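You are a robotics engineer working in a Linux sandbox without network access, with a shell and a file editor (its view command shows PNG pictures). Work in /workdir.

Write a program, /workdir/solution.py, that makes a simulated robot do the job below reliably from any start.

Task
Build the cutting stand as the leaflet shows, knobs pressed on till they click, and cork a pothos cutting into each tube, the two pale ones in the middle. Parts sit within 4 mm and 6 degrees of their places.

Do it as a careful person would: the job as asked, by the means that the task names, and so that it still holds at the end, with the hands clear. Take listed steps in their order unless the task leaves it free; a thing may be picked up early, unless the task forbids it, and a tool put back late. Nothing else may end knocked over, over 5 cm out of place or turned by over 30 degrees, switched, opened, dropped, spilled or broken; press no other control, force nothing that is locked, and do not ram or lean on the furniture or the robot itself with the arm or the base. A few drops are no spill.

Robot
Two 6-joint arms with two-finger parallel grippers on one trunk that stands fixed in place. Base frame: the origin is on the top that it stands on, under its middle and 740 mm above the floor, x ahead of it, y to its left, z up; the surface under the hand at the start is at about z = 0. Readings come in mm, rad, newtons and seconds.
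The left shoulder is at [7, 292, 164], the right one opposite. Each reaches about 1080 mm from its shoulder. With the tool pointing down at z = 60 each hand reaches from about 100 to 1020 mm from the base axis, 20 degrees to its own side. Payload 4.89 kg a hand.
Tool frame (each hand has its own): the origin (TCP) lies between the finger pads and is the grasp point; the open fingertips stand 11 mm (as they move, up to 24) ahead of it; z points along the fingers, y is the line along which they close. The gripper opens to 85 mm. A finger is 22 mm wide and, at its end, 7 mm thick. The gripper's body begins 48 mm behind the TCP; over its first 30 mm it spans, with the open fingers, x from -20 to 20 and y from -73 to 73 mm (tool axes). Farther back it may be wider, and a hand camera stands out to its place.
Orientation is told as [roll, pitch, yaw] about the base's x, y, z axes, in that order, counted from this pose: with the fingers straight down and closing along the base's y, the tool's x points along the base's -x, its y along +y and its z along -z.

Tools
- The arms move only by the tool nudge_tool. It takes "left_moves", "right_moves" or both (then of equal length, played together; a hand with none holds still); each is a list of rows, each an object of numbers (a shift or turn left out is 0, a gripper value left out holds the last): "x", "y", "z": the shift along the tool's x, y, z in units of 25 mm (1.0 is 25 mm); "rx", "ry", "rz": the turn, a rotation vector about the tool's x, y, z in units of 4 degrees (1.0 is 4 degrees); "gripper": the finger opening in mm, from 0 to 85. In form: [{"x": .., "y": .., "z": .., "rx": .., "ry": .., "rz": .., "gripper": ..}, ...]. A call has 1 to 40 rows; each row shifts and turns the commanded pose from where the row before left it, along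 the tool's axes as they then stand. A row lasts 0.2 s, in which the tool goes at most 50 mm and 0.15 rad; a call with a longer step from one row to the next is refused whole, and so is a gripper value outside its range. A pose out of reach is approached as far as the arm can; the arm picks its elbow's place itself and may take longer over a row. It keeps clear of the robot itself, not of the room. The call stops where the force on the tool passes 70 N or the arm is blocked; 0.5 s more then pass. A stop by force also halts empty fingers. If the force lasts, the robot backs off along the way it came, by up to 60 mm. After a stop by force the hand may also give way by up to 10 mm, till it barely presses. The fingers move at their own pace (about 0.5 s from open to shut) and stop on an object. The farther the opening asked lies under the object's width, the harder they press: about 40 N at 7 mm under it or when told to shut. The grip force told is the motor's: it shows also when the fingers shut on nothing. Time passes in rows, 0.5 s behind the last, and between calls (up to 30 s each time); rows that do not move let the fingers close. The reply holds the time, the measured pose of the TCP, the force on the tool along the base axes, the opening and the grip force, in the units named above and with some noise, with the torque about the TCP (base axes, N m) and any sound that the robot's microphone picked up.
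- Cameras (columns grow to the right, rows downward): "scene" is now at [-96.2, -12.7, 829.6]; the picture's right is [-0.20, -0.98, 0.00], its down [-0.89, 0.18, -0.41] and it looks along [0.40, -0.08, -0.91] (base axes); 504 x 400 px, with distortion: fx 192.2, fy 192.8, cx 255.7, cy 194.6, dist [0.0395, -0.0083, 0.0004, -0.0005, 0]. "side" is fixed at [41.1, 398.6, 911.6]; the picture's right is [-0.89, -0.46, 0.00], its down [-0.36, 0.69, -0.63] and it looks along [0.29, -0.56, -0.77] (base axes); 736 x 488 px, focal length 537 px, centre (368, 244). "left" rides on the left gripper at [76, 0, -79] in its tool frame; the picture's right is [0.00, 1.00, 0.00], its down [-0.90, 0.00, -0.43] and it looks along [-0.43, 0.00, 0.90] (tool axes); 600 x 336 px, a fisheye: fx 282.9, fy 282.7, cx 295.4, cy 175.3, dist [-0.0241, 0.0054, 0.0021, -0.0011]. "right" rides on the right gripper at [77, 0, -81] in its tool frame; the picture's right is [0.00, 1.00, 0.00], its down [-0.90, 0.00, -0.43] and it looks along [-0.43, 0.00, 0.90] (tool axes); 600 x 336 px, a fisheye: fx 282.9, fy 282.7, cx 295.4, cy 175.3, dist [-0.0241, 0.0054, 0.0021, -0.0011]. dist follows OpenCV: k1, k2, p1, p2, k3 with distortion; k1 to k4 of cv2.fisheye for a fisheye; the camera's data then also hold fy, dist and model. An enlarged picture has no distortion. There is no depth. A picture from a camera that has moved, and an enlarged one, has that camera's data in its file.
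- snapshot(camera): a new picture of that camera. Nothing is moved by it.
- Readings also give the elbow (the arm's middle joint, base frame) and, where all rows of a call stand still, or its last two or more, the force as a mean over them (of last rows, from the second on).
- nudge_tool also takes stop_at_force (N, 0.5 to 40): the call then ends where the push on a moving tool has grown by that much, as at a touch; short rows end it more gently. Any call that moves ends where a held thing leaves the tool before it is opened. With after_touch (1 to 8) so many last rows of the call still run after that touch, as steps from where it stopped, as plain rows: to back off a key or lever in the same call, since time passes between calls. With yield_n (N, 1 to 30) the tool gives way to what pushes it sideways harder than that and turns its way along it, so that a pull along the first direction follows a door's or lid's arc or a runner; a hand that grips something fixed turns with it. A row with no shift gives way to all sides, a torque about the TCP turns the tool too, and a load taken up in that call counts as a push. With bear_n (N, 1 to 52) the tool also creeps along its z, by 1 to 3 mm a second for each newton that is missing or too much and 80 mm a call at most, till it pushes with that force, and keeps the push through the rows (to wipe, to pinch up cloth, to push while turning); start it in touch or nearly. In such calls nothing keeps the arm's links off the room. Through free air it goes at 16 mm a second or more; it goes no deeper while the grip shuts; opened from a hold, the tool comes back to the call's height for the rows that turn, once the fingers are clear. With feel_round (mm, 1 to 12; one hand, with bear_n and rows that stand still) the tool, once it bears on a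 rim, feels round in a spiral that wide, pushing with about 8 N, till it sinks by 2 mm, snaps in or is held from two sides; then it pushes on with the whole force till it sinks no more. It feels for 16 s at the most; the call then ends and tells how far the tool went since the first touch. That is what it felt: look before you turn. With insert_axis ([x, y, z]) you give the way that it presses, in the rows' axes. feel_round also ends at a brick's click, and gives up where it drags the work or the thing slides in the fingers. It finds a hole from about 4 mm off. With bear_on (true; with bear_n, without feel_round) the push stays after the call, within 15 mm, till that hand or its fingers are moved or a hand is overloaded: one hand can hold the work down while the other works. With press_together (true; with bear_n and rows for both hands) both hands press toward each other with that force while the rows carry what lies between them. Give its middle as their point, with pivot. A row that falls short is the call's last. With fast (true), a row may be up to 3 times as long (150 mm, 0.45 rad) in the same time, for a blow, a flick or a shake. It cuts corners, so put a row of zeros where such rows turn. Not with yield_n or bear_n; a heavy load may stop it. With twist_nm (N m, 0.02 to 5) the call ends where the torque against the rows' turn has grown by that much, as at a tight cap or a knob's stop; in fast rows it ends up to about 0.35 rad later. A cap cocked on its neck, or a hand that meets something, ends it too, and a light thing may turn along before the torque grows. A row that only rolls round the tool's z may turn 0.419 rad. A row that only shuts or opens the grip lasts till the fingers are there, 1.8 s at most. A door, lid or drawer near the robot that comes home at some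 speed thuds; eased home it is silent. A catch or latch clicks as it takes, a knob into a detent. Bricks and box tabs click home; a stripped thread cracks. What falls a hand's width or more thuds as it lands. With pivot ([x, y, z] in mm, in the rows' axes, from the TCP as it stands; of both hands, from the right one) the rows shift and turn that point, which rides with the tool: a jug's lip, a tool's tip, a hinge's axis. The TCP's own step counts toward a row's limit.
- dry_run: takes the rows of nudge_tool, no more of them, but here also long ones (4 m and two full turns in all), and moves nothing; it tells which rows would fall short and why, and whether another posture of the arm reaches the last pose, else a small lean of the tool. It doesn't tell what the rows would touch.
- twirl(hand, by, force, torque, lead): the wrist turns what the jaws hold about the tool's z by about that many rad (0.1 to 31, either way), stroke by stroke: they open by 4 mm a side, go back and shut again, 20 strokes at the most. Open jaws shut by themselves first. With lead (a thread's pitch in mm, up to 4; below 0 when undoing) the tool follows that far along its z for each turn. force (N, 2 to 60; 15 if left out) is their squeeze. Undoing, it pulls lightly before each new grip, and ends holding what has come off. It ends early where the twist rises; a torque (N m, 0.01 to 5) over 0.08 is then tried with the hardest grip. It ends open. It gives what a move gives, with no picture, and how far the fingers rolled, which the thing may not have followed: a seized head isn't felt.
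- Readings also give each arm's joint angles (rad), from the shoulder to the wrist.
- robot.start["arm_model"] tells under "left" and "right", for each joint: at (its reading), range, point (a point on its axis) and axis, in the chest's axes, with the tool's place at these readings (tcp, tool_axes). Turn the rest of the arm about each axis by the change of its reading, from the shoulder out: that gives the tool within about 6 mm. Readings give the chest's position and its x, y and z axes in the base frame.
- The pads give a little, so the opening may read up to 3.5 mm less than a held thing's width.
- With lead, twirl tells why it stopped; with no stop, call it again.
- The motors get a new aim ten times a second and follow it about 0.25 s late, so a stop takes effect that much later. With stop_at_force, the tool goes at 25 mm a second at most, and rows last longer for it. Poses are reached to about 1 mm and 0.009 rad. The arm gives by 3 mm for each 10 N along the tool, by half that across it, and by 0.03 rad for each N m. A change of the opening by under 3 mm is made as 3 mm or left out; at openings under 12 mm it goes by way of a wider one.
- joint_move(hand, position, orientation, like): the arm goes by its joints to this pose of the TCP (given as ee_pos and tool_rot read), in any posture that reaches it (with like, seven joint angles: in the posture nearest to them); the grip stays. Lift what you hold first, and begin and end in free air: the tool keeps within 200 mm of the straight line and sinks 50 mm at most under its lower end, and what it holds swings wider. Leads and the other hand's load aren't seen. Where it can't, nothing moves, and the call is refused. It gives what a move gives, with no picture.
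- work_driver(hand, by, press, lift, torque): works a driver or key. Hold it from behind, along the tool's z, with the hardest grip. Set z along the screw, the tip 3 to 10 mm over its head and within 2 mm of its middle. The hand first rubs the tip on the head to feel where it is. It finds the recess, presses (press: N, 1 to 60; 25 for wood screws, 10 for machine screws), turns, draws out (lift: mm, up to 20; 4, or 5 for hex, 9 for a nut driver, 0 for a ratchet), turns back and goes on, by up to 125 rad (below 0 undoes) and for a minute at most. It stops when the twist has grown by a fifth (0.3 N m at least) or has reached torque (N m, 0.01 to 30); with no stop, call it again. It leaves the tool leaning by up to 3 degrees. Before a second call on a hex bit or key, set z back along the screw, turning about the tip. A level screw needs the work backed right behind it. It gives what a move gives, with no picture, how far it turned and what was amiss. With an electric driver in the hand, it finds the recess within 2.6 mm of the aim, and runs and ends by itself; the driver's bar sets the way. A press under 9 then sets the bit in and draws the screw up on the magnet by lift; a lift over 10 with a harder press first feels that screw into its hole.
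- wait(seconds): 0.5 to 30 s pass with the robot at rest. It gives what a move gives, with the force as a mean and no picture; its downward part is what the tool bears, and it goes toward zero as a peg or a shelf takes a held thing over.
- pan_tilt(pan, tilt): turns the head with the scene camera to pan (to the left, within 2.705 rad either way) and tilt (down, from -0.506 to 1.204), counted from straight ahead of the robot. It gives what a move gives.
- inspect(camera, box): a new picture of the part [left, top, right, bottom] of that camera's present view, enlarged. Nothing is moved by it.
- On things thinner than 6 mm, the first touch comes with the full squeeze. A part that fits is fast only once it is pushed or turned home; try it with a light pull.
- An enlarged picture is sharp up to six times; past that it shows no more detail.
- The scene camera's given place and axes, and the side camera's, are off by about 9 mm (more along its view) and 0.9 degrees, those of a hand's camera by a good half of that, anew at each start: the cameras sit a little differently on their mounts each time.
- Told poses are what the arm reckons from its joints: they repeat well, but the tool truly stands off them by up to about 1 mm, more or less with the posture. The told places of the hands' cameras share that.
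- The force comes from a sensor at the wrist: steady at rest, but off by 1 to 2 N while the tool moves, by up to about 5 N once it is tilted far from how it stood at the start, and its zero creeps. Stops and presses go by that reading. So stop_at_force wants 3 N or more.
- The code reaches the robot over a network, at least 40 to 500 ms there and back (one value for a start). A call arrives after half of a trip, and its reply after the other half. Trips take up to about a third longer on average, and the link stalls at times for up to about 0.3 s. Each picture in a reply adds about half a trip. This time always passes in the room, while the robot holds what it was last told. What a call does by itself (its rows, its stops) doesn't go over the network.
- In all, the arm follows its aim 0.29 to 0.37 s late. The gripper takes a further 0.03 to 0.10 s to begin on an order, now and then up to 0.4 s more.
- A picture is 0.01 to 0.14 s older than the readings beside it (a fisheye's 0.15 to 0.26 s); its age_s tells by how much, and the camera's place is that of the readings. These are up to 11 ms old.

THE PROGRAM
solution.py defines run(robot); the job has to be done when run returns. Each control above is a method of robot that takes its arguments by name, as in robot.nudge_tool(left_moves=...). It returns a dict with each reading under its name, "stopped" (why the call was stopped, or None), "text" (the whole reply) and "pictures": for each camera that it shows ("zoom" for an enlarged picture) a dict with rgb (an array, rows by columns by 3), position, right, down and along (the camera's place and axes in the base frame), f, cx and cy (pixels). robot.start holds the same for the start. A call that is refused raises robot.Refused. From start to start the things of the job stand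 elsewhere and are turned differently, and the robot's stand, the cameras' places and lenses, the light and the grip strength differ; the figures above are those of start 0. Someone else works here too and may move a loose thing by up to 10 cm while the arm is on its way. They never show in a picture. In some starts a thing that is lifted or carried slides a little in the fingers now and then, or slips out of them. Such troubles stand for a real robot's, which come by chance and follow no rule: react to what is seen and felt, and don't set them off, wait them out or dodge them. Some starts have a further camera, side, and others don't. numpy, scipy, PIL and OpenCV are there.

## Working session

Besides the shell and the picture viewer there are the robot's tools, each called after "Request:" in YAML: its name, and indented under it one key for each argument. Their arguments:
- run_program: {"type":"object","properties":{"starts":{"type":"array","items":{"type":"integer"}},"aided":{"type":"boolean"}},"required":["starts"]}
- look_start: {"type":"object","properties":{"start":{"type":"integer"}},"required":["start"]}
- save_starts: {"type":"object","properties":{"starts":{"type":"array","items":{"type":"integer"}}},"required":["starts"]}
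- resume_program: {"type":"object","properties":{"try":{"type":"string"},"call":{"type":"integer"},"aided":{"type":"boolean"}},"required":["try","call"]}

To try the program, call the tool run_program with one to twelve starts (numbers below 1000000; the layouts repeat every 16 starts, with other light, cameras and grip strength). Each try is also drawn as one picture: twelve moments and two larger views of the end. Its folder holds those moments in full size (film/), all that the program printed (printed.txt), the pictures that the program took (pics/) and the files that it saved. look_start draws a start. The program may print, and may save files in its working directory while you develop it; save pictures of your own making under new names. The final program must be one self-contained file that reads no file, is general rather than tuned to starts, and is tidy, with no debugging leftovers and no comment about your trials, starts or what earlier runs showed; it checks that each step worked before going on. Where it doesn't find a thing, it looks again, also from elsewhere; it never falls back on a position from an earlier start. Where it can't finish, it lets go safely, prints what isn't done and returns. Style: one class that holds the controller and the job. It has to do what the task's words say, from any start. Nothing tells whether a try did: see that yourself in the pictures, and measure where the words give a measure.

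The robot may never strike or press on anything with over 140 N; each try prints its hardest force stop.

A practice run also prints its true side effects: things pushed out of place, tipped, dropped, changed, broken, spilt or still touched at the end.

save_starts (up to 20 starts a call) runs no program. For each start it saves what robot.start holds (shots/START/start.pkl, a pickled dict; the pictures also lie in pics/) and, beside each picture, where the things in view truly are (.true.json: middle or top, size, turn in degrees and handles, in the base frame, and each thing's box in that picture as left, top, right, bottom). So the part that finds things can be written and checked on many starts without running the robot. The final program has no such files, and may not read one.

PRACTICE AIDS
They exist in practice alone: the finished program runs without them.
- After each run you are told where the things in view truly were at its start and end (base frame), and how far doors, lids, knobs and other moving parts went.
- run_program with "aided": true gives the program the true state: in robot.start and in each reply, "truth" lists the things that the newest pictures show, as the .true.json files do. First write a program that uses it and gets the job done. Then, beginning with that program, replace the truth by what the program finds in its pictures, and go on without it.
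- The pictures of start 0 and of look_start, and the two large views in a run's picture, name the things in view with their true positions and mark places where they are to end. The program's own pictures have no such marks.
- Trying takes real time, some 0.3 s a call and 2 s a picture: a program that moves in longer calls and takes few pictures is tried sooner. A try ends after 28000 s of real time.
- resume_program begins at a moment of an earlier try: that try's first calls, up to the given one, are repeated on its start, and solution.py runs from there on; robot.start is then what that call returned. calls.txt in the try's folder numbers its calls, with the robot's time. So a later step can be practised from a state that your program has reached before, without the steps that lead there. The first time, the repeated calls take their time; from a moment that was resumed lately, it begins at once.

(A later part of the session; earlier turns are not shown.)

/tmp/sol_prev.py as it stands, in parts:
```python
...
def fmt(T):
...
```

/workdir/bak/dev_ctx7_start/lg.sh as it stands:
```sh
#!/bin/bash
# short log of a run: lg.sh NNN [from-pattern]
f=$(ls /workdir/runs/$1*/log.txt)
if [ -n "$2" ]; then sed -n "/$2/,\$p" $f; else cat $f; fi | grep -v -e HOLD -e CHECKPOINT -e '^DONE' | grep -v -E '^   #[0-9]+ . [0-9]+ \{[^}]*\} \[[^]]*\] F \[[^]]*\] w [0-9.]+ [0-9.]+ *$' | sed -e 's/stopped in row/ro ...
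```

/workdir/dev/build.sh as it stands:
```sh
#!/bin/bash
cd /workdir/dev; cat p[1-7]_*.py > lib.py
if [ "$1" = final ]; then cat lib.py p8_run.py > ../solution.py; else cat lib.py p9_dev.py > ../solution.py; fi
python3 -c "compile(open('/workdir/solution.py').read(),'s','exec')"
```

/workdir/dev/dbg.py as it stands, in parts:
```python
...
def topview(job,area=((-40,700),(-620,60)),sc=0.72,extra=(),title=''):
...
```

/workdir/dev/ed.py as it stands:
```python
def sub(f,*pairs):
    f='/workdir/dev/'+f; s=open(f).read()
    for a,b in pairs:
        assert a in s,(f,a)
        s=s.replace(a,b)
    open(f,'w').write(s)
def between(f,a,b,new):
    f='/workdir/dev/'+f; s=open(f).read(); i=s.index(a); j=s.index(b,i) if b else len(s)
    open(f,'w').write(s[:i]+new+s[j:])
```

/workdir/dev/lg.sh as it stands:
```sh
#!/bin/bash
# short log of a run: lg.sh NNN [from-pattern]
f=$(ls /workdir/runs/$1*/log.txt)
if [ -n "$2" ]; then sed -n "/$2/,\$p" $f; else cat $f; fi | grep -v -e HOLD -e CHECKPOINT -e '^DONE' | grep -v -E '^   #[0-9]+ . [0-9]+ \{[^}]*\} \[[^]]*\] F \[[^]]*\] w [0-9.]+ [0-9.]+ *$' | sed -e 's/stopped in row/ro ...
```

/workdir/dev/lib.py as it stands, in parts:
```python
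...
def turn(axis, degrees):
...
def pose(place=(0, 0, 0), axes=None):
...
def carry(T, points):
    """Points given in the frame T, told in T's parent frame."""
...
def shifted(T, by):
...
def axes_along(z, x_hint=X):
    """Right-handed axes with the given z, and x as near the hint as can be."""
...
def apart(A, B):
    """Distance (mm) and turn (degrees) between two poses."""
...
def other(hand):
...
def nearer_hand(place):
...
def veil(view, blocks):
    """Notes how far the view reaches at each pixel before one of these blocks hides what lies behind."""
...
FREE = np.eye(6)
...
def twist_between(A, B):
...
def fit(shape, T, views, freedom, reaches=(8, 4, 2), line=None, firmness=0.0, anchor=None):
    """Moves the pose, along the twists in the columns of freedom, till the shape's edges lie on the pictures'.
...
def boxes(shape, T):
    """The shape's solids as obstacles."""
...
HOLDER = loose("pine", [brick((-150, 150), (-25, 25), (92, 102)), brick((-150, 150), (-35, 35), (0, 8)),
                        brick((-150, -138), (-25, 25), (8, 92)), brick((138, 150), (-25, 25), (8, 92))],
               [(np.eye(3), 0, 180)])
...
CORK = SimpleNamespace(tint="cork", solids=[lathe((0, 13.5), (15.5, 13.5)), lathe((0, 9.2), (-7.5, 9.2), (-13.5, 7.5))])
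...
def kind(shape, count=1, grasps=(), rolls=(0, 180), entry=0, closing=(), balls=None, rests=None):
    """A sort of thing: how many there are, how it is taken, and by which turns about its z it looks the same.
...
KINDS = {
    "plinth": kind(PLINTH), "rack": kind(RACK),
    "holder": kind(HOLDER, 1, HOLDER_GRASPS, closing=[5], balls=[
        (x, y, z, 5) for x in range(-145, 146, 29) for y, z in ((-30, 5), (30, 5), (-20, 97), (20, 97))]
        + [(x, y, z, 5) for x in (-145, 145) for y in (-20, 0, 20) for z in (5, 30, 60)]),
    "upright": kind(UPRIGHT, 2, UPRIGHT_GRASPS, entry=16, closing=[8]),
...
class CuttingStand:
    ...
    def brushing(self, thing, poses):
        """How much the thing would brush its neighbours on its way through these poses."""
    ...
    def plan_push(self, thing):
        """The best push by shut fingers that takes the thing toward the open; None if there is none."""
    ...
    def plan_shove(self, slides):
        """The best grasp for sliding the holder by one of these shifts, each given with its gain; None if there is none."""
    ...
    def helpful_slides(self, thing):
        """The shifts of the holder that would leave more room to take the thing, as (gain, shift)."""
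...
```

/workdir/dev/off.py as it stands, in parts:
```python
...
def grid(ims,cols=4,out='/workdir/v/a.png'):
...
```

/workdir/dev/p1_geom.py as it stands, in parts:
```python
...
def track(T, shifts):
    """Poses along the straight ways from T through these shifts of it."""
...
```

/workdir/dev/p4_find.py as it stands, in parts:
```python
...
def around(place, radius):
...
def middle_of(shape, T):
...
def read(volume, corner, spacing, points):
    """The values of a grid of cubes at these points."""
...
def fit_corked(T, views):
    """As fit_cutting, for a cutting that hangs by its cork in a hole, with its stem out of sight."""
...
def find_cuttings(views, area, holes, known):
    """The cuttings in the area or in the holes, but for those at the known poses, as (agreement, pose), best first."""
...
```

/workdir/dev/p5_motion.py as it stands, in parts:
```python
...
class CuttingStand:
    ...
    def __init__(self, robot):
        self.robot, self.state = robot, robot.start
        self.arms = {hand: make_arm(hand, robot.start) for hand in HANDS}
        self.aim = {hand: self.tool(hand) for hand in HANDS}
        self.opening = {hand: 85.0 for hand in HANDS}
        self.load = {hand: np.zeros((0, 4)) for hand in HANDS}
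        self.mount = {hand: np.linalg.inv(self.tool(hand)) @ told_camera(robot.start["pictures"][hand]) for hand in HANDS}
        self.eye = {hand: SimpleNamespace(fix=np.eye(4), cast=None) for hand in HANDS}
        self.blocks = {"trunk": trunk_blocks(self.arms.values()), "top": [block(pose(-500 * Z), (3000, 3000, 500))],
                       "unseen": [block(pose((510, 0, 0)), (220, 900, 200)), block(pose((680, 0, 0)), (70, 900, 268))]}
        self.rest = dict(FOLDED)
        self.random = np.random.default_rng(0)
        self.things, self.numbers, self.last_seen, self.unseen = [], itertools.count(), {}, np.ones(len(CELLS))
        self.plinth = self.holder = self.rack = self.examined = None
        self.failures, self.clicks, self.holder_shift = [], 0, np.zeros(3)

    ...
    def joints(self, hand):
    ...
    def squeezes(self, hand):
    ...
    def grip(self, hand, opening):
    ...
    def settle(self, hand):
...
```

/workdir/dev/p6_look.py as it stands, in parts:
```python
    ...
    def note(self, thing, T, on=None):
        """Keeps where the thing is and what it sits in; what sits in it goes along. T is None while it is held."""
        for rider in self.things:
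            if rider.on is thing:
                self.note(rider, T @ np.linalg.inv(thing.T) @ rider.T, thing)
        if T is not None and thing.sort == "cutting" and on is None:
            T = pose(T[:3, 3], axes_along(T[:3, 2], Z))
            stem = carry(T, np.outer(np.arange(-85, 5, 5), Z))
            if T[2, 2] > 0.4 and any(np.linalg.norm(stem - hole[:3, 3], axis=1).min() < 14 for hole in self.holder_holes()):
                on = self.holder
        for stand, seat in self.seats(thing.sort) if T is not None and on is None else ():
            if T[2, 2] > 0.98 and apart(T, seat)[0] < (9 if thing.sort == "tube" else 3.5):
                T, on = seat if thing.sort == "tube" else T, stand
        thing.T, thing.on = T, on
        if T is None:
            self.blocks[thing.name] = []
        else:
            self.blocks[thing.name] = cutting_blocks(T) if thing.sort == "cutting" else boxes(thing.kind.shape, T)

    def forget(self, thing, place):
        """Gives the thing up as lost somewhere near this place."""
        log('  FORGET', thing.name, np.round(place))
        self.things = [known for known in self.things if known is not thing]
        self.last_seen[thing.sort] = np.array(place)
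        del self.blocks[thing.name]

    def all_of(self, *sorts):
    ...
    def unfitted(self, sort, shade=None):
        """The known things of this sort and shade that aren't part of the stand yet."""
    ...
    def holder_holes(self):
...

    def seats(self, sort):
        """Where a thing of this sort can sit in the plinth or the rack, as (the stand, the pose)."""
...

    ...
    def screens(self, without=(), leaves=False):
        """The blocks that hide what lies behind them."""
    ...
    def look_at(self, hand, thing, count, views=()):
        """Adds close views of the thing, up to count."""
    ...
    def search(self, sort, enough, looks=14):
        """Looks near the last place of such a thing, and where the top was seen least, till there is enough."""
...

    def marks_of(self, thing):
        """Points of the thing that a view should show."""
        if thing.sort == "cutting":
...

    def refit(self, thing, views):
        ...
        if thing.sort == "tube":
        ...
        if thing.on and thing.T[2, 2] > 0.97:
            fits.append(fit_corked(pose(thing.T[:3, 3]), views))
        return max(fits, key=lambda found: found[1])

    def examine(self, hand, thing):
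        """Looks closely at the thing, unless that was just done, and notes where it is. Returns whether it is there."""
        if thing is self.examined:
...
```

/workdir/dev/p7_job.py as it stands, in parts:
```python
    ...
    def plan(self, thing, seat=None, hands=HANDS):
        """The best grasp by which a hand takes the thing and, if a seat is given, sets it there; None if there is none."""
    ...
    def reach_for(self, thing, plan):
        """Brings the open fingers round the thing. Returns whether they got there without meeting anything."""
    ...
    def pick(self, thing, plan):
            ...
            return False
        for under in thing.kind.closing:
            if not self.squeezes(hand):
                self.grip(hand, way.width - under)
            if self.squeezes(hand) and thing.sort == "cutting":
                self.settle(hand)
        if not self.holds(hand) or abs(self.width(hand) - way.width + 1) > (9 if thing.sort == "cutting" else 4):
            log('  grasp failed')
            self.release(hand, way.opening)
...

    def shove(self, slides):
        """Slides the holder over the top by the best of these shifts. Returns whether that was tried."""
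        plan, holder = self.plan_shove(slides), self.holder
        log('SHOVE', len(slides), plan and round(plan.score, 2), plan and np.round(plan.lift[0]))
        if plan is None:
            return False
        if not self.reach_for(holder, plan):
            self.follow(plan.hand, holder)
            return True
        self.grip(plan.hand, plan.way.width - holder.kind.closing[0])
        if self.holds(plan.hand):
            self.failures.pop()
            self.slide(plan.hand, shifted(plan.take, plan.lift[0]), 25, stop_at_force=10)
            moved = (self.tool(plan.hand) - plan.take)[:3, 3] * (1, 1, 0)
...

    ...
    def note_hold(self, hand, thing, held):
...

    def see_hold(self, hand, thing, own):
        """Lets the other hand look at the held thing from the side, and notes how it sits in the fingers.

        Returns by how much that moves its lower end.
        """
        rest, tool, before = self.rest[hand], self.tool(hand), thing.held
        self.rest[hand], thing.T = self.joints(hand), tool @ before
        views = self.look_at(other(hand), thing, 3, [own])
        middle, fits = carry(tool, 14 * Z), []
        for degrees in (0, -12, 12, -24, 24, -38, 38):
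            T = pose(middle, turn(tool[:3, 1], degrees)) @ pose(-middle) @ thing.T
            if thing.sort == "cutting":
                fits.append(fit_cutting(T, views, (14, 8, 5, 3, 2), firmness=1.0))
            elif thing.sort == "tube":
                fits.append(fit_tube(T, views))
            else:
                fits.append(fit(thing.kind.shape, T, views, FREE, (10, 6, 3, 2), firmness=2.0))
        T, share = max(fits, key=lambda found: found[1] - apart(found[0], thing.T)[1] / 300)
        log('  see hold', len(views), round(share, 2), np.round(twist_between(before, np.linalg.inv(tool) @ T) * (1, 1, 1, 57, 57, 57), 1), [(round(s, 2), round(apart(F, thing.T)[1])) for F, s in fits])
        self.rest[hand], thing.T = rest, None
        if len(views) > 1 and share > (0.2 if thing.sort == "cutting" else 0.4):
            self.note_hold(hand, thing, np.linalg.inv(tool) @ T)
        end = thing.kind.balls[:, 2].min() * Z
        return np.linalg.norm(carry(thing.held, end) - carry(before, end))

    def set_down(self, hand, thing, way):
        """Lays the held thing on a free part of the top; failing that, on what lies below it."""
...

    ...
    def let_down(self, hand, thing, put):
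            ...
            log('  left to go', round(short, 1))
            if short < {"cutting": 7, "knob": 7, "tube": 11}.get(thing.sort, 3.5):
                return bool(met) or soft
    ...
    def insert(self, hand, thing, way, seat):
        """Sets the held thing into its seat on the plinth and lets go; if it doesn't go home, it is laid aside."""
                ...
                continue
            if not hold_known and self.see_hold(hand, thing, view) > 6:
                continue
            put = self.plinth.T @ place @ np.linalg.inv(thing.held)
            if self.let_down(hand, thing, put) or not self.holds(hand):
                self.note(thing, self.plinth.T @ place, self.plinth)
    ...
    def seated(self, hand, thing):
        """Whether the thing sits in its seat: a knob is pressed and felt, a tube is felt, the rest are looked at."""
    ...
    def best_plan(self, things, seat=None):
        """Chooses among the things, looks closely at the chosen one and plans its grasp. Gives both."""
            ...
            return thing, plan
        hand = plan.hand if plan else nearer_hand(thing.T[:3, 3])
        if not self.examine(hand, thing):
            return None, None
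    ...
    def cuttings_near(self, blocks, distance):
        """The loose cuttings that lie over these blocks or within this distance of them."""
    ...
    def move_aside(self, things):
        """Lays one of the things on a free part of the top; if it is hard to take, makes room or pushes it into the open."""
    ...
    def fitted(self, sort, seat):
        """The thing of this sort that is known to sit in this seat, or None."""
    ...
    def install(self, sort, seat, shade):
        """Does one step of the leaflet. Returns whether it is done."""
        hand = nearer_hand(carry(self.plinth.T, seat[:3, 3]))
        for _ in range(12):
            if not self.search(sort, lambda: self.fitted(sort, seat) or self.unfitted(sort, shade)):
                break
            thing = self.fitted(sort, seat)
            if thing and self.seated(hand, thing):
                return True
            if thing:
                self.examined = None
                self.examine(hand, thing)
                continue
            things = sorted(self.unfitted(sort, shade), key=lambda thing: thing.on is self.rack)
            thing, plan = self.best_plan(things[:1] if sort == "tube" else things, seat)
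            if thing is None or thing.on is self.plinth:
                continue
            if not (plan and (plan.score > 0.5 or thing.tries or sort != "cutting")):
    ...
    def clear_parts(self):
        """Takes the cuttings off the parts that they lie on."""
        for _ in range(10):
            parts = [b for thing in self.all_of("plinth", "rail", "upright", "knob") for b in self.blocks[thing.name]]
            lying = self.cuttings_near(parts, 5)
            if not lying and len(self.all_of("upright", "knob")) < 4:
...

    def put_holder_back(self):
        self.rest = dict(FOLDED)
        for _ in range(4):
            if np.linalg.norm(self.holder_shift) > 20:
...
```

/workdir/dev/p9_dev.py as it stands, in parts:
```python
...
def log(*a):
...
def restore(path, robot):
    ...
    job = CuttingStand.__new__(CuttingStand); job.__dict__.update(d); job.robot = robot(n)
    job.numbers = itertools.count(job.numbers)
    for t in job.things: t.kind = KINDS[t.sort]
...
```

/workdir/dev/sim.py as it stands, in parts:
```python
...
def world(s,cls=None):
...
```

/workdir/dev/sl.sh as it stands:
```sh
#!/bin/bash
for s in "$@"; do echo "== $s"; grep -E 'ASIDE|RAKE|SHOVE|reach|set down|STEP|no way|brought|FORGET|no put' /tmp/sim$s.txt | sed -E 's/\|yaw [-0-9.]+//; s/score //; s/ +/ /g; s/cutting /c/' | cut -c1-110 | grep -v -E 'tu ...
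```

```bash
cd /workdir; cat > /tmp/e.py <<'E'
exec(open('/workdir/dev/ed.py').read())
between('p7_job.py','    def see_hold(self','    def set_down(self','''    def see_hold(self, hand, thing, own):
        """Lets the other hand look at the held thing from the side, and notes how it sits in the fingers.

        Returns by how much that moves its lower end; None if the views don't tell.
        """
        rest, tool, before = self.rest[hand], self.tool(hand), thing.held
        self.rest[hand], thing.T = self.joints(hand), tool @ before
        veil(own, self.screens())
        views = self.look_at(other(hand), thing, 3, [own])
        middle, fits = carry(thing.T, 8 * Z) if thing.sort == "cutting" else carry(tool, 14 * Z), []
        for degrees in (0, -14, 14, -28, 28, -44, 44, -60, 60, -78, 78):
            T = pose(middle, turn(tool[:3, 1], degrees)) @ pose(-middle) @ thing.T
            if thing.sort in ("cutting", "tube"):
                fits.append((fit_stem if thing.sort == "cutting" else fit_tube)(T, views))
            else:
                fits.append(fit(thing.kind.shape, T, views, FREE, (10, 6, 3, 2), firmness=2.0))
        T, share = max(fits, key=lambda found: found[1] - apart(found[0], thing.T)[1] / 500)
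        log('  see hold', len(views), round(share, 2), np.round(twist_between(before, np.linalg.inv(tool) @ T) * (1, 1, 1, 57, 57, 57), 1), [(round(s, 2), round(apart(F, thing.T)[1])) for F, s in fits])
        self.rest[hand], thing.T = rest, None
        if len(views) < 2 or share < 0.35:
            return None
        self.note_hold(hand, thing, np.linalg.inv(tool) @ T)
        end = thing.kind.balls[:, 2].min() * Z
        return np.linalg.norm(carry(thing.held, end) - carry(before, end))

''')
sub('p7_job.py',
('''            if not hold_known and self.see_hold(hand, thing, view) > 6:
                continue
            put = self.plinth.T @ place @ np.linalg.inv(thing.held)
''','''            moved = 0 if hold_known else self.see_hold(hand, thing, view)
            put = self.plinth.T @ place @ np.linalg.inv(thing.held)
            if moved is None and thing.sort == "cutting" and thing.tries < 4:
                self.failures.append((hand, put))
                misses += 1
                continue
            if moved and moved > 6:
                continue
'''),
('''{"cutting": 7, "knob": 7, "tube": 11}''','''{"cutting": 12.5, "knob": 7, "tube": 11}'''),
('''        for under in thing.kind.closing:
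            if not self.squeezes(hand):
                self.grip(hand, way.width - under)
            if self.squeezes(hand) and thing.sort == "cutting":
                self.settle(hand)
''','''        for under in thing.kind.closing:
            self.grip(hand, way.width - under)
            if thing.sort == "cutting" and self.squeezes(hand):
                self.settle(hand)
                if self.state[hand + "_finger_force"] > 1.4:
                    break
'''),
('''        for _ in range(12):
            if not self.search(sort, lambda: self.fitted(sort, seat) or self.unfitted(sort, shade)):
                break
            thing = self.fitted(sort, seat)
            if thing and self.seated(hand, thing):
                return True
            if thing:
                self.examined = None
                self.examine(hand, thing)
                continue
''','''        tried = False
        for turns in range(16):
            self.recover()
            thing = self.fitted(sort, seat)
            if thing and self.seated(hand, thing):
                return True
            if thing:
                self.examined = None
                self.examine(hand, thing)
                continue
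            if turns > 13 or not self.search(sort, lambda: self.fitted(sort, seat) or self.unfitted(sort, shade)):
                break
            if tried and sort == "cutting" and not self.install("tube", shifted(seat, -145 * Z), None):
                break
            tried = False
'''),
('''            if thing is None or thing.on is self.plinth:
                continue''','''            if thing is None or thing.on is self.plinth:
                continue'''),
('''                hand = plan.hand
                self.insert(hand, thing, plan.way, seat)''','''                hand, tried = plan.hand, True
                self.insert(hand, thing, plan.way, seat)'''),
('''        for _ in range(10):
            parts =''','''        for _ in range(10):
            self.recover()
            parts ='''),
('''    def put_holder_back(self):
''','''    def put_holder_back(self):
        """Slides the holder back to where it stood, if it was slid aside."""
'''),
)
sub('p6_look.py',
('''        self.last_seen[thing.sort] = np.array(place)
''','''        self.last_seen[thing.sort] = np.array(place)
        self.lost.append(thing.sort)
'''),
('''    def marks_of(self''','''    def recover(self):
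        """Looks for the things that were given up as lost."""
        while self.lost:
            sort = self.lost.pop()
            self.search(sort, lambda: len(self.all_of(sort)) == KINDS[sort].count, 6)

    def marks_of(self'''),
('''            fits.append(fit_corked(pose(thing.T[:3, 3]), views))
''','''            fits.append(fit_corked(pose(thing.T[:3, 3]), views))
        if max(share for _, share in fits) < 0.7:
            others = [cutting.T for cutting in self.all_of("cutting") if cutting is not thing and cutting.T is not None]
            fits += [found[::-1] for found in find_cuttings(views, around(thing.T[:3, 3], 60), [], others)]
'''))
sub('p5_motion.py',('self.failures, self.clicks, self.holder_shift = [], 0, np.zeros(3)','self.failures, self.lost, self.clicks, self.holder_shift = [], [], 0, np.zeros(3)'))
sub('p9_dev.py',("    job.numbers = itertools","    job.__dict__.setdefault('lost', []); job.__dict__.setdefault('holder_shift', np.zeros(3))\n    job.numbers = itertools"))
E
python3 /tmp/e.py; sed -n '/def install/,/def take_stock/p' dev/p7_job.py; cat dev/dbg.py
```

```text
    def install(self, sort, seat, shade):
        """Does one step of the leaflet. Returns whether it is done."""
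        hand = nearer_hand(carry(self.plinth.T, seat[:3, 3]))
        tried = False
        for turns in range(16):
            self.recover()
            thing = self.fitted(sort, seat)
            if thing and self.seated(hand, thing):
                return True
            if thing:
                self.examined = None
                self.examine(hand, thing)
                continue
            if turns > 13 or not self.search(sort, lambda: self.fitted(sort, seat) or self.unfitted(sort, shade)):
                break
            if tried and sort == "cutting" and not self.install("tube", shifted(seat, -145 * Z), None):
                break
            tried = False
            things = sorted(self.unfitted(sort, shade), key=lambda thing: thing.on is self.rack)
            thing, plan = self.best_plan(things[:1] if sort == "tube" else things, seat)
            if thing is None or thing.on is self.plinth:
                continue
            if not (plan and (plan.score > 0.5 or thing.tries or sort != "cutting")):
                self.make_way(thing, seat)
            elif self.pick(thing, plan):
                hand, tried = plan.hand, True
                self.insert(hand, thing, plan.way, seat)
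        return False

    def take_stock(self):
NOMAIN=1
exec(open('/workdir/dev/sim.py').read())
def why(job,hand,poses,way,without,name=''):
    """for each pose: what limits it"""
    pads,body=np.vstack([pad_balls(way.opening),pad_balls(way.width)]),hand_balls(way.opening)
    groups={k:b for k,b in job.blocks.items() if k not in without and b}; groups['other arm']=job.arm_blocks(other(hand),job.rest[other(hand)])
    out=[]
    for P in poses:
        T=np.stack([P@pose(-b*Z) for b in (0,22,APPROACH)]); Q,ok=joints_for(job.arms[hand],T)
        if not ok.all(): out.append((-999,'reach',np.round(Q[np.argmin(ok)],1))); continue
        worst=[(job.clearance(hand,Q,body,[]).min(),'self')]
        for k,b in groups.items():
            worst.append((gap(placed_balls(T,pads),pads[:,3],b).min(),'pads:'+k)); h=gap(placed_balls(T,body),body[:,3],b).min()
            worst.append((h,'hand:'+k)); a=job.clearance(hand,Q,body,b).min()
            if a<h-1e-6 and a<worst[0][0]-1e-6: worst.append((a,'arm:'+k))
        out.append(min(worst))
    return out
def topview(job,area=((-40,700),(-620,60)),sc=0.72,extra=(),title=''):
    W,H=int((area[1][1]-area[1][0])*sc),int((area[0][1]-area[0][0])*sc); im=np.full((H,W,3),235,'u1')
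    px=lambda p:np.round(np.stack([(area[1][1]-p[...,1])*sc,(area[0][1]-p[...,0])*sc],-1)).astype('i4')
    items=[(b[0][2,3]-1000*(k.split()[0] in('holder','leaflet','walls','trunk')),k,b) for k,bs in job.blocks.items() if k not in('top',) for b in bs]
    for _,k,(T,half,r) in sorted(items,key=lambda x:x[0]):
        th=[t for t in job.things if t.name==k]; col={'dark':(30,110,30),'pale':(60,220,170)}.get(th[0].shade if th else 0,{'holder':(120,190,230),'upright':(60,130,200),'knob':(0,200,255)}.get(k.split()[0],(130,130,150)))
        h=cv2.convexHull(px(carry(T,brick(*[(-a,a) for a in half]))))
        cv2.fillConvexPoly(im,h,col); cv2.polylines(im,[h],True,col,max(1,int(2*r*sc)))
        if th and th[0].shade and abs(r-13.5)<.1: cv2.polylines(im,[h],True,(40,80,160),int(2*r*sc)); cv2.putText(im,f'{k.split()[1]}:{th[0].T[2,3]:.0f}',tuple(px(T[:3,3])+(8,-8)),0,0.45,(0,0,0),1)
    for p in extra: cv2.circle(im,tuple(px(np.asarray(p))),3,(0,0,255),-1)
    cv2.putText(im,title,(5,25),0,0.9,(0,0,255),2); return im
```

```bash
cd /workdir; cat > /tmp/e.py <<'E'
exec(open('/workdir/dev/ed.py').read())
sub('p6_look.py',
('''        for rider in self.things:
            if rider.on is thing:
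''','''        for rider in self.things:
            if rider.on is thing and T is not None:
'''),
('''        if T is not None and thing.sort == "cutting" and on is None:
            T = pose(T[:3, 3], axes_along(T[:3, 2], Z))
            stem = carry(T, np.outer(np.arange(-85, 5, 5), Z))
            if T[2, 2] > 0.4 and any(np.linalg.norm(stem - hole[:3, 3], axis=1).min() < 14 for hole in self.holder_holes()):
                on = self.holder
        for stand, seat in self.seats(thing.sort) if T is not None and on is None else ():
            if T[2, 2] > 0.98 and apart(T, seat)[0] < (9 if thing.sort == "tube" else 3.5):
                T, on = seat if thing.sort == "tube" else T, stand
''','''        if T is not None and on is None:
            if thing.sort == "cutting":
                T, on = pose(T[:3, 3], axes_along(T[:3, 2], Z)), self.round_stem(T)
            for stand, seat in self.seats(thing.sort):
                if T[2, 2] > 0.98 and apart(T, seat)[0] < (9 if thing.sort == "tube" else 3.5):
                    T, on = seat if thing.sort == "tube" else T, stand
'''),
('''    def seats(self, sort):''','''    def round_stem(self, T):
        """The holder or the tube in which the stem of a cutting at this pose stands, or None."""
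        mouths = [(self.holder, hole) for hole in self.holder_holes()]
        mouths += [(tube, tube.T @ pose(145 * Z)) for tube in self.all_of("tube") if tube.on]
        stem = carry(T, np.outer(np.arange(-85, 5, 5), Z))
        return next((stand for stand, mouth in mouths if T[2, 2] > 0.4 and np.linalg.norm(stem - mouth[:3, 3], axis=1).min() < 14), None)

    def seats(self, sort):'''))
sub('p7_job.py',
('''        hand = nearer_hand(carry(self.plinth.T, seat[:3, 3]))
        tried = False
''','''        hand, tried = nearer_hand(carry(self.plinth.T, seat[:3, 3])), False
'''),
('''            tried = False
            things = sorted(self.unfitted(sort, shade), key=lambda thing: thing.on is self.rack)
            thing, plan = self.best_plan(things[:1] if sort == "tube" else things, seat)
''','''            things, tried = sorted(self.unfitted(sort, shade), key=lambda thing: thing.on is self.rack), False
            stuck = [thing for thing in things if thing.on and thing.on.sort == "tube"]
            thing, plan = self.best_plan(things[:1] if sort == "tube" else stuck or things, seat)
'''))
E
python3 /tmp/e.py; dev/build.sh; python3 dev/lint.py; cat > /tmp/t.py <<'E'
exec(open('/workdir/dev/dbg.py').read())
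job=world(15); a=topview(job,sc=0.9)
c={t.name:t for t in job.things}
for t in job.all_of('cutting'): print(t.name,t.shade,fmt(t.T),t.on and t.on.name, np.round(carry(np.linalg.inv(job.holder.T),middle_of(CORK,t.T))))
print(fmt(job.holder.T))
for n in ('cutting 13','cutting 15','cutting 14'): job.forget(c[n],(0,0,0))
job.note(job.holder,shifted(job.holder.T,(0,-65,0)))
b=topview(job,sc=0.9); grid([a,b],2)
E
python3 /tmp/t.py
```

```text
unused local pushed swing
unused local keel_balls side
unused local pad_balls tip
unused local pad_balls half
unused local pad_balls s
unused local hand_balls knuckle
unused local hand_balls outer
unused local lathe a
unused local oblong s
unused local fit reach
unused local calibrate reach
unused local grasp_set G
unused local filling radius
unused local matches wider
unused local fit_tube heights
unused local travel marks
unused local viewpoints slants
unused local look across
unused local openness narrow
unused local press tips
unused local cuttings_near balls
unused local check_cuttings views
unknown attrs set()
unused methods/attrs {'work'}
unused globals ['run', 'restore', 'Rec', 'json', 'sys', 'os', 'go_on', 'load_views']
long lines 21 lines 2333
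cutting 12 dark (260.9 -374.9 15.7|z 0.99 0.01 0.14|yaw -179.5) None [-85. -54.  17.]
cutting 13 pale (79.6 -196.2 13.2|z -0.99 0.06 0.09|yaw -3.6) None [-282.  125.   14.]
cutting 14 pale (490.7 -282.0 21.3|z -0.32 -0.94 0.10|yaw 71.5) None [134.  32.  22.]
cutting 15 dark (185.6 -197.2 12.7|z -0.39 0.91 0.12|yaw -66.9) None [-171.  131.   14.]
(354.0 -321.0 0.0|z 0.00 0.00 1.00|yaw 0.0)
  FORGET cutting 13 [0 0 0]
  FORGET cutting 15 [0 0 0]
  FORGET cutting 14 [0 0 0]
```

View /workdir/v/a.png

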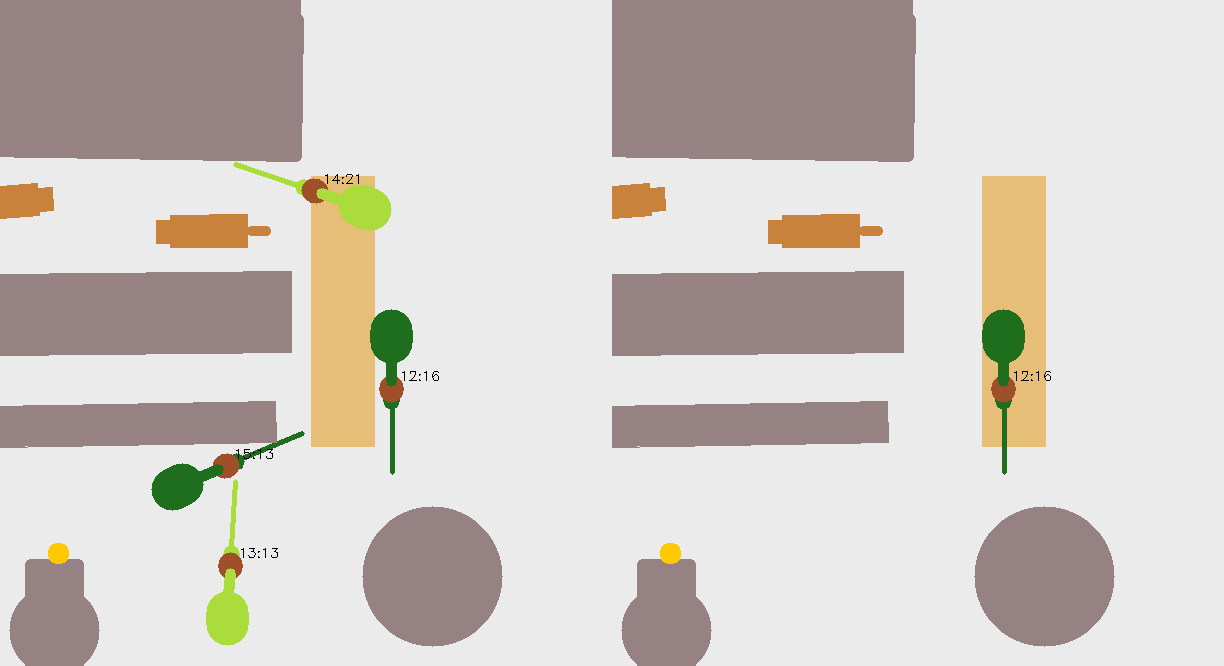

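```bash
cd /workdir; cat > /tmp/e.py <<'E'
exec(open('/workdir/dev/ed.py').read())
sub('p7_job.py',
('''        if plan is None:
            return False
        if not self.reach_for(holder, plan):
''','''        if plan is None:
            return False
        ahead = self.cuttings_near([b for T in track(holder.T, plan.lift)[1::2] for b in boxes(HOLDER, T)], -3)
        ahead = [cutting for cutting in ahead if cutting.tries < 2 and (take := self.plan(cutting)) and take.score > 0]
        if ahead:
            self.move_aside(ahead)
            return True
        if not self.reach_for(holder, plan):
'''),
('''        """Slides the holder over the top by the best of these shifts. Returns whether that was tried."""''',
'''        """Slides the holder by the best of these shifts, or first takes a cutting out of its way. Returns whether either was tried."""'''))
E
python3 /tmp/e.py; dev/build.sh; sed -n '/^def track/,/^def in_rows/p' dev/p1_geom.py; python3 dev/sim.py 15;  N=70 dev/sl.sh 15 | cut -c1-170 | tail -22
```

```text
def track(T, shifts):
    """Poses along the straight ways from T through these shifts of it."""
    path = np.vstack([np.linspace(a, b, 7) for a, b in zip([0 * X, *shifts], shifts)])
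    return shifted(np.tile(T, (len(path), 1, 1)), path)


def pushed(T, point, pivot, shift):
    """The poses of a thing that is pushed at the point by this shift; it swings round a pivot that drags on the top."""
    lever = (point - pivot) * (1, 1, 0) if pivot is not None else 1e6 * X
    swing = np.degrees(np.arcsin(np.clip(np.cross(lever, shift)[2] / (lever @ lever + 900), -0.8, 0.8)))
    return np.stack([pose(point + k * shift, turn(Z, k * swing)) @ pose(-point) @ T for k in np.linspace(0, 1, 5)])


def in_rows(poses):
15 297s aside 20 rake 15 shove 2 noway 0 notbrought 0 noput 0 | dark cutting, -99; 
ASIDE c12 None
RAKE c12 None None None
ASIDE c12 None
RAKE c12 None None None
ASIDE c12 None
RAKE c12 None None None
ASIDE c12 None
RAKE c12 None None None
ASIDE c12 None
RAKE c12 None None None
ASIDE c12 None
RAKE c12 None None None
ASIDE c12 None
RAKE c12 None None None
ASIDE c12 None
RAKE c12 None None None
ASIDE c12 None
RAKE c12 None None None
ASIDE c12 None
RAKE c12 None None None
SHOVE 3 2.12 [ 0. 65. -0.]
 reach holder 0 right w 50 72 tilt 0 (354.0 -386.0 111.1|z 0.00 0.00 -1.00) 2.12 [ 0. 65. -0.]
```

```bash
cd /workdir; cat > /tmp/t.py <<'E'
exec(open('/workdir/dev/dbg.py').read())
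job=world(15)
c={t.name:t for t in job.things}
for n in ('cutting 13','cutting 15'): job.forget(c[n],(0,0,0))
t=c['cutting 12']
p=job.plan(t); print(p and (p.score,p.hand,fmt(p.take)))
p=job.plan_push(t); print(p and (p.score,p.hand,fmt(p.take),p.lift))
for k in (t,c['cutting 14']):
    sl=job.helpful_slides(k); print(k.name,[(round(g,1),np.round(s[:2]).tolist(), round(job.brushing(job.holder,track(job.holder.T,[s])),1)) for g,s in sl])
    p=job.plan_shove(sl); print(p and (p.score,p.lift))
print(job.blocks['walls'])
E
python3 /tmp/t.py
```

```text
  FORGET cutting 13 [0 0 0]
  FORGET cutting 15 [0 0 0]
None
(np.float64(-2.923304515916879), 'right', '(387.2 -381.9 44.0|z -0.00 0.34 -0.94|yaw -89.5)', [array([-58.99732718,  -0.56159236,   0.        ])])
cutting 12 [(np.float64(-0.4), [100.0, 0.0], np.float64(1.1)), (np.float64(-1.8), [87.0, -50.0], np.float64(3.1)), (np.float64(0.7), [140.0, 0.0], np.float64(1.5)), (np.float64(-0.4), [121.0, -70.0], np.float64(6.3))]
(np.float64(1.9861415129480977), [array([139.99999986,   0.        ,   0.        ])])
cutting 14 [(np.float64(-0.7), [-30.0, -17.0], np.float64(4.9)), (np.float64(-0.4), [-17.0, -30.0], np.float64(4.6)), (np.float64(-0.2), [-0.0, -35.0], np.float64(1.8)), (np.float64(-0.4), [17.0, -30.0], np.float64(1.5)), (np.float64(-1.3), [30.0, -17.0], np.float64(1.0)), (np.float64(-3.1), [65.0, 0.0], np.float64(0.7)), (np.float64(-0.1), [-65.0, 0.0], np.float64(3.2)), (np.float64(0.5), [-56.0, -32.0], np.float64(6.3)), (np.float64(0.9), [-32.0, -56.0], np.float64(6.0)), (np.float64(1.2), [-0.0, -65.0], np.float64(2.2)), (np.float64(0.8), [32.0, -56.0], np.float64(1.8)), (np.float64(-0.6), [56.0, -32.0], np.float64(2.6)), (np.float64(1.4), [-50.0, -87.0], np.float64(7.0)), (np.float64(1.4), [-0.0, -100.0], np.float64(2.9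)), (np.float64(1.4), [50.0, -87.0], np.float64(2.8)), (np.float64(0.1), [87.0, -50.0], np.float64(3.1)), (np.float64(1.0), [-0.0, -140.0], np.float64(2.5)), (np.float64(1.0), [70.0, -121.0], np.float64(2.7)), (np.float64(0.6), [121.0, -70.0], np.float64(6.3))]
(np.float64(2.0451091676047373), [array([-3.06341896e-10, -6.49999999e+01,  0.00000000e+00])])
[(array([[1.000e+00, 0.000e+00, 0.000e+00, 1.236e+03],
       [0.000e+00, 1.000e+00, 0.000e+00, 0.000e+00],
       [0.000e+00, 0.000e+00, 1.000e+00, 0.000e+00],
       [0.000e+00, 0.000e+00, 0.000e+00, 1.000e+00]]), array([ 500., 3000., 3000.]), 0.0), (array([[ 1.000e+00,  0.000e+00,  0.000e+00,  0.000e+00],
       [ 0.000e+00,  1.000e+00,  0.000e+00, -1.188e+03],
       [ 0.000e+00,  0.000e+00,  1.000e+00,  0.000e+00],
       [ 0.000e+00,  0.000e+00,  0.000e+00,  1.000e+00]]), array([3000.,  500., 3000.]), 0.0)]
```

```bash
cd /workdir; cp -r dev bak/dev_ctx8_start; cat dev/script.py
```

```text
CuttingStand(Rec(robot,0)).work()
```

Request:
run_program:
  starts: [15,0,1]
  aided: true

```text
start 15: the program ran to its end; ended at 1815 s after 646 calls; force stops 0; side effects: none; picture: runs/032_start15/film.png
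truly, at the start (base frame, mm): stand plinth middle [352.0, -82.0, 14.0], turned -89.0 degrees; wooden upright middle [475.0, 66.0, 9.0], turned 94.0 degrees; wooden upright middle [443.0, -175.0, 9.0], turned -90.0 degrees; tube rail middle [229.0, -70.0, 8.0], turned -89.0 degrees; glass tube middle [271.0, 194.0, 79.0], turned 92.0 degrees; glass tube middle [326.0, 196.0, 79.0], turned 92.0 degrees; glass tube middle [382.0, 198.0, 79.0], turned 92.0 degrees; glass tube middle [438.0, 200.0, 79.0], turned 92.0 degrees; dark pothos cutting middle [267.0, -374.0, 14.0], turned -80.0 degrees; pale pothos cutting middle [81.0, -196.0, 19.0], turned -53.0 degrees; pale pothos cutting middle [486.0, -278.0, 19.0], turned 163.0 degrees; dark pothos cutting middle [183.0, -191.0, 14.0], turned 33.0 degrees; brass knob middle [202.0, 209.0, 12.0], turned -133.0 degrees; brass knob middle [86.0, -4.0, 12.0], turned 174.0 degrees; cutting stand leaflet middle [628.0, -60.0, 133.0], turned -90.0 degrees; tube holder middle [354.0, 197.0, 21.0], turned -88.0 degrees
truly, at the end (base frame, mm): stand plinth middle [352.0, -82.0, 14.0], turned -89.0 degrees; wooden upright middle [353.0, -237.0, 76.0], turned -89.0 degrees; wooden upright middle [351.0, 73.0, 76.0], turned 91.0 degrees; tube rail middle [352.0, -82.0, 121.0], turned -89.0 degrees; glass tube middle [354.0, -181.0, 83.0], turned 48.0 degrees; glass tube middle [353.0, -114.0, 83.0], turned 61.0 degrees; glass tube middle [352.0, -50.0, 83.0], turned 63.0 degrees; glass tube middle [352.0, 17.0, 83.0], turned 60.0 degrees; dark pothos cutting middle [353.0, -181.0, 159.0], turned 34.0 degrees; pale pothos cutting middle [348.0, -52.0, 154.0], turned -151.0 degrees; pale pothos cutting middle [353.0, -109.0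, 154.0], turned 89.0 degrees; dark pothos cutting middle [352.0, 17.0, 159.0], turned -116.0 degrees; brass knob middle [353.0, -237.0, 140.0], turned -162.0 degrees; brass knob middle [351.0, 73.0, 140.0], turned -157.0 degrees

start 0: the program ran to its end; ended at 1113 s after 436 calls; force stops 0; side effects: none; picture: runs/032_start0/film.png
truly, at the start (base frame, mm): stand plinth middle [336.0, -36.0, 14.0], turned -89.0 degrees; wooden upright middle [422.0, -4.0, 9.0], turned 91.0 degrees; wooden upright middle [464.0, -182.0, 9.0], turned -126.0 degrees; tube rail middle [235.0, -57.0, 8.0], turned -88.0 degrees; glass tube middle [238.0, 207.0, 79.0], turned 91.0 degrees; glass tube middle [294.0, 208.0, 79.0], turned 91.0 degrees; glass tube middle [350.0, 209.0, 79.0], turned 91.0 degrees; glass tube middle [406.0, 210.0, 79.0], turned 91.0 degrees; dark pothos cutting middle [194.0, -364.0, 94.0], turned -144.0 degrees; pale pothos cutting middle [351.0, -456.0, 20.0], turned 104.0 degrees; pale pothos cutting middle [446.0, -486.0, 12.0], turned -24.0 degrees; dark pothos cutting middle [457.0, -282.0, 25.0], turned -18.0 degrees; brass knob middle [61.0, 91.0, 12.0], turned -89.0 degrees; brass knob middle [163.0, -32.0, 12.0], turned 65.0 degrees; cutting stand leaflet middle [634.0, -115.0, 133.0], turned -92.0 degrees; cutting holder middle [346.0, -322.0, 51.0], turned -88.0 degrees
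truly, at the end (base frame, mm): stand plinth middle [336.0, -36.0, 14.0], turned -89.0 degrees; wooden upright middle [334.0, 118.0, 76.0], turned 91.0 degrees; wooden upright middle [338.0, -192.0, 76.0], turned -89.0 degrees; tube rail middle [336.0, -37.0, 121.0], turned -89.0 degrees; glass tube middle [338.0, -136.0, 83.0], turned 61.0 degrees; glass tube middle [336.0, -70.0, 83.0], turned 62.0 degrees; glass tube middle [335.0, -4.0, 83.0], turned 60.0 degrees; glass tube middle [334.0, 63.0, 83.0], turned 61.0 degrees; dark pothos cutting middle [338.0, -136.0, 159.0], turned 11.0 degrees; pale pothos cutting middle [329.0, -4.0, 154.0], turned 177.0 degrees; pale pothos cutting middle [335.0, -75.0, 154.0], turned -116.0 degrees; dark pothos cutting middle [333.0, 62.0, 159.0], turned 31.0 degrees; brass knob middle [334.0, 119.0, 141.0], turned -58.0 degrees; brass knob middle [338.0, -192.0, 140.0], turned 66.0 degrees

start 1: the program ran to its end; ended at 1763 s after 650 calls; force stops 0; side effects: none; picture: runs/032_start1/film.png
truly, at the start (base frame, mm): stand plinth middle [360.0, -61.0, 14.0], turned -88.0 degrees; wooden upright middle [457.0, 76.0, 9.0], turned 94.0 degrees; wooden upright middle [458.0, -173.0, 9.0], turned -101.0 degrees; tube rail middle [229.0, -70.0, 8.0], turned -89.0 degrees; glass tube middle [209.0, 183.0, 79.0], turned 90.0 degrees; glass tube middle [265.0, 183.0, 79.0], turned 90.0 degrees; glass tube middle [321.0, 184.0, 79.0], turned 90.0 degrees; glass tube middle [377.0, 184.0, 79.0], turned 90.0 degrees; dark pothos cutting middle [303.0, -261.0, 15.0], turned 82.0 degrees; pale pothos cutting middle [224.0, -372.0, 19.0], turned 24.0 degrees; pale pothos cutting middle [456.0,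 -321.0, 101.0], turned -172.0 degrees; dark pothos cutting middle [568.0, -301.0, 14.0], turned -131.0 degrees; brass knob middle [101.0, 106.0, 12.0], turned 169.0 degrees; brass knob middle [156.0, 42.0, 12.0], turned 129.0 degrees; cutting stand leaflet middle [630.0, -38.0, 133.0], turned -90.0 degrees; spacer batten middle [496.0, 430.0, 10.0], turned -180.0 degrees
truly, at the end (base frame, mm): stand plinth middle [360.0, -61.0, 14.0], turned -88.0 degrees; wooden upright middle [355.0, 94.0, 76.0], turned 92.0 degrees; wooden upright middle [365.0, -216.0, 76.0], turned -88.0 degrees; tube rail middle [359.0, -61.0, 121.0], turned 92.0 degrees; glass tube middle [363.0, -159.0, 83.0], turned 76.0 degrees; glass tube middle [360.0, -94.0, 83.0], turned 62.0 degrees; glass tube middle [358.0, -29.0, 83.0], turned 77.0 degrees; glass tube middle [355.0, 38.0, 83.0], turned 77.0 degrees; dark pothos cutting middle [355.0, 39.0, 159.0], turned 87.0 degrees; pale pothos cutting middle [226.0, -384.0, 19.0], turned 33.0 degrees; pale pothos cutting middle [456.0, -320.0, 101.0], turned -172.0 degrees; dark pothos cutting middle [362.0, -159.0, 159.0], turned 143.0 degrees; brass knob middle [355.0, 94.0, 140.0], turned -159.0 degrees; brass knob middle [365.0, -216.0, 140.0], turned 83.0 degrees
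Not done: the pale cutting, 33 mm from the plinth's middle.
Not done: the pale cutting, -33 mm from the plinth's middle.
```

```bash
cd /workdir; W=150 dev/lg.sh 032_start1/ | grep -v -E '^   #|track|left to go|touch|pressed|in place|bore|    knob|corked' | sed -E 's/\|yaw [-0-9.]+//g; s/np.float64//g' | head -150
```

```text
ls: cannot access '/workdir/runs/032_start1/*/log.txt': No such file or directory
```

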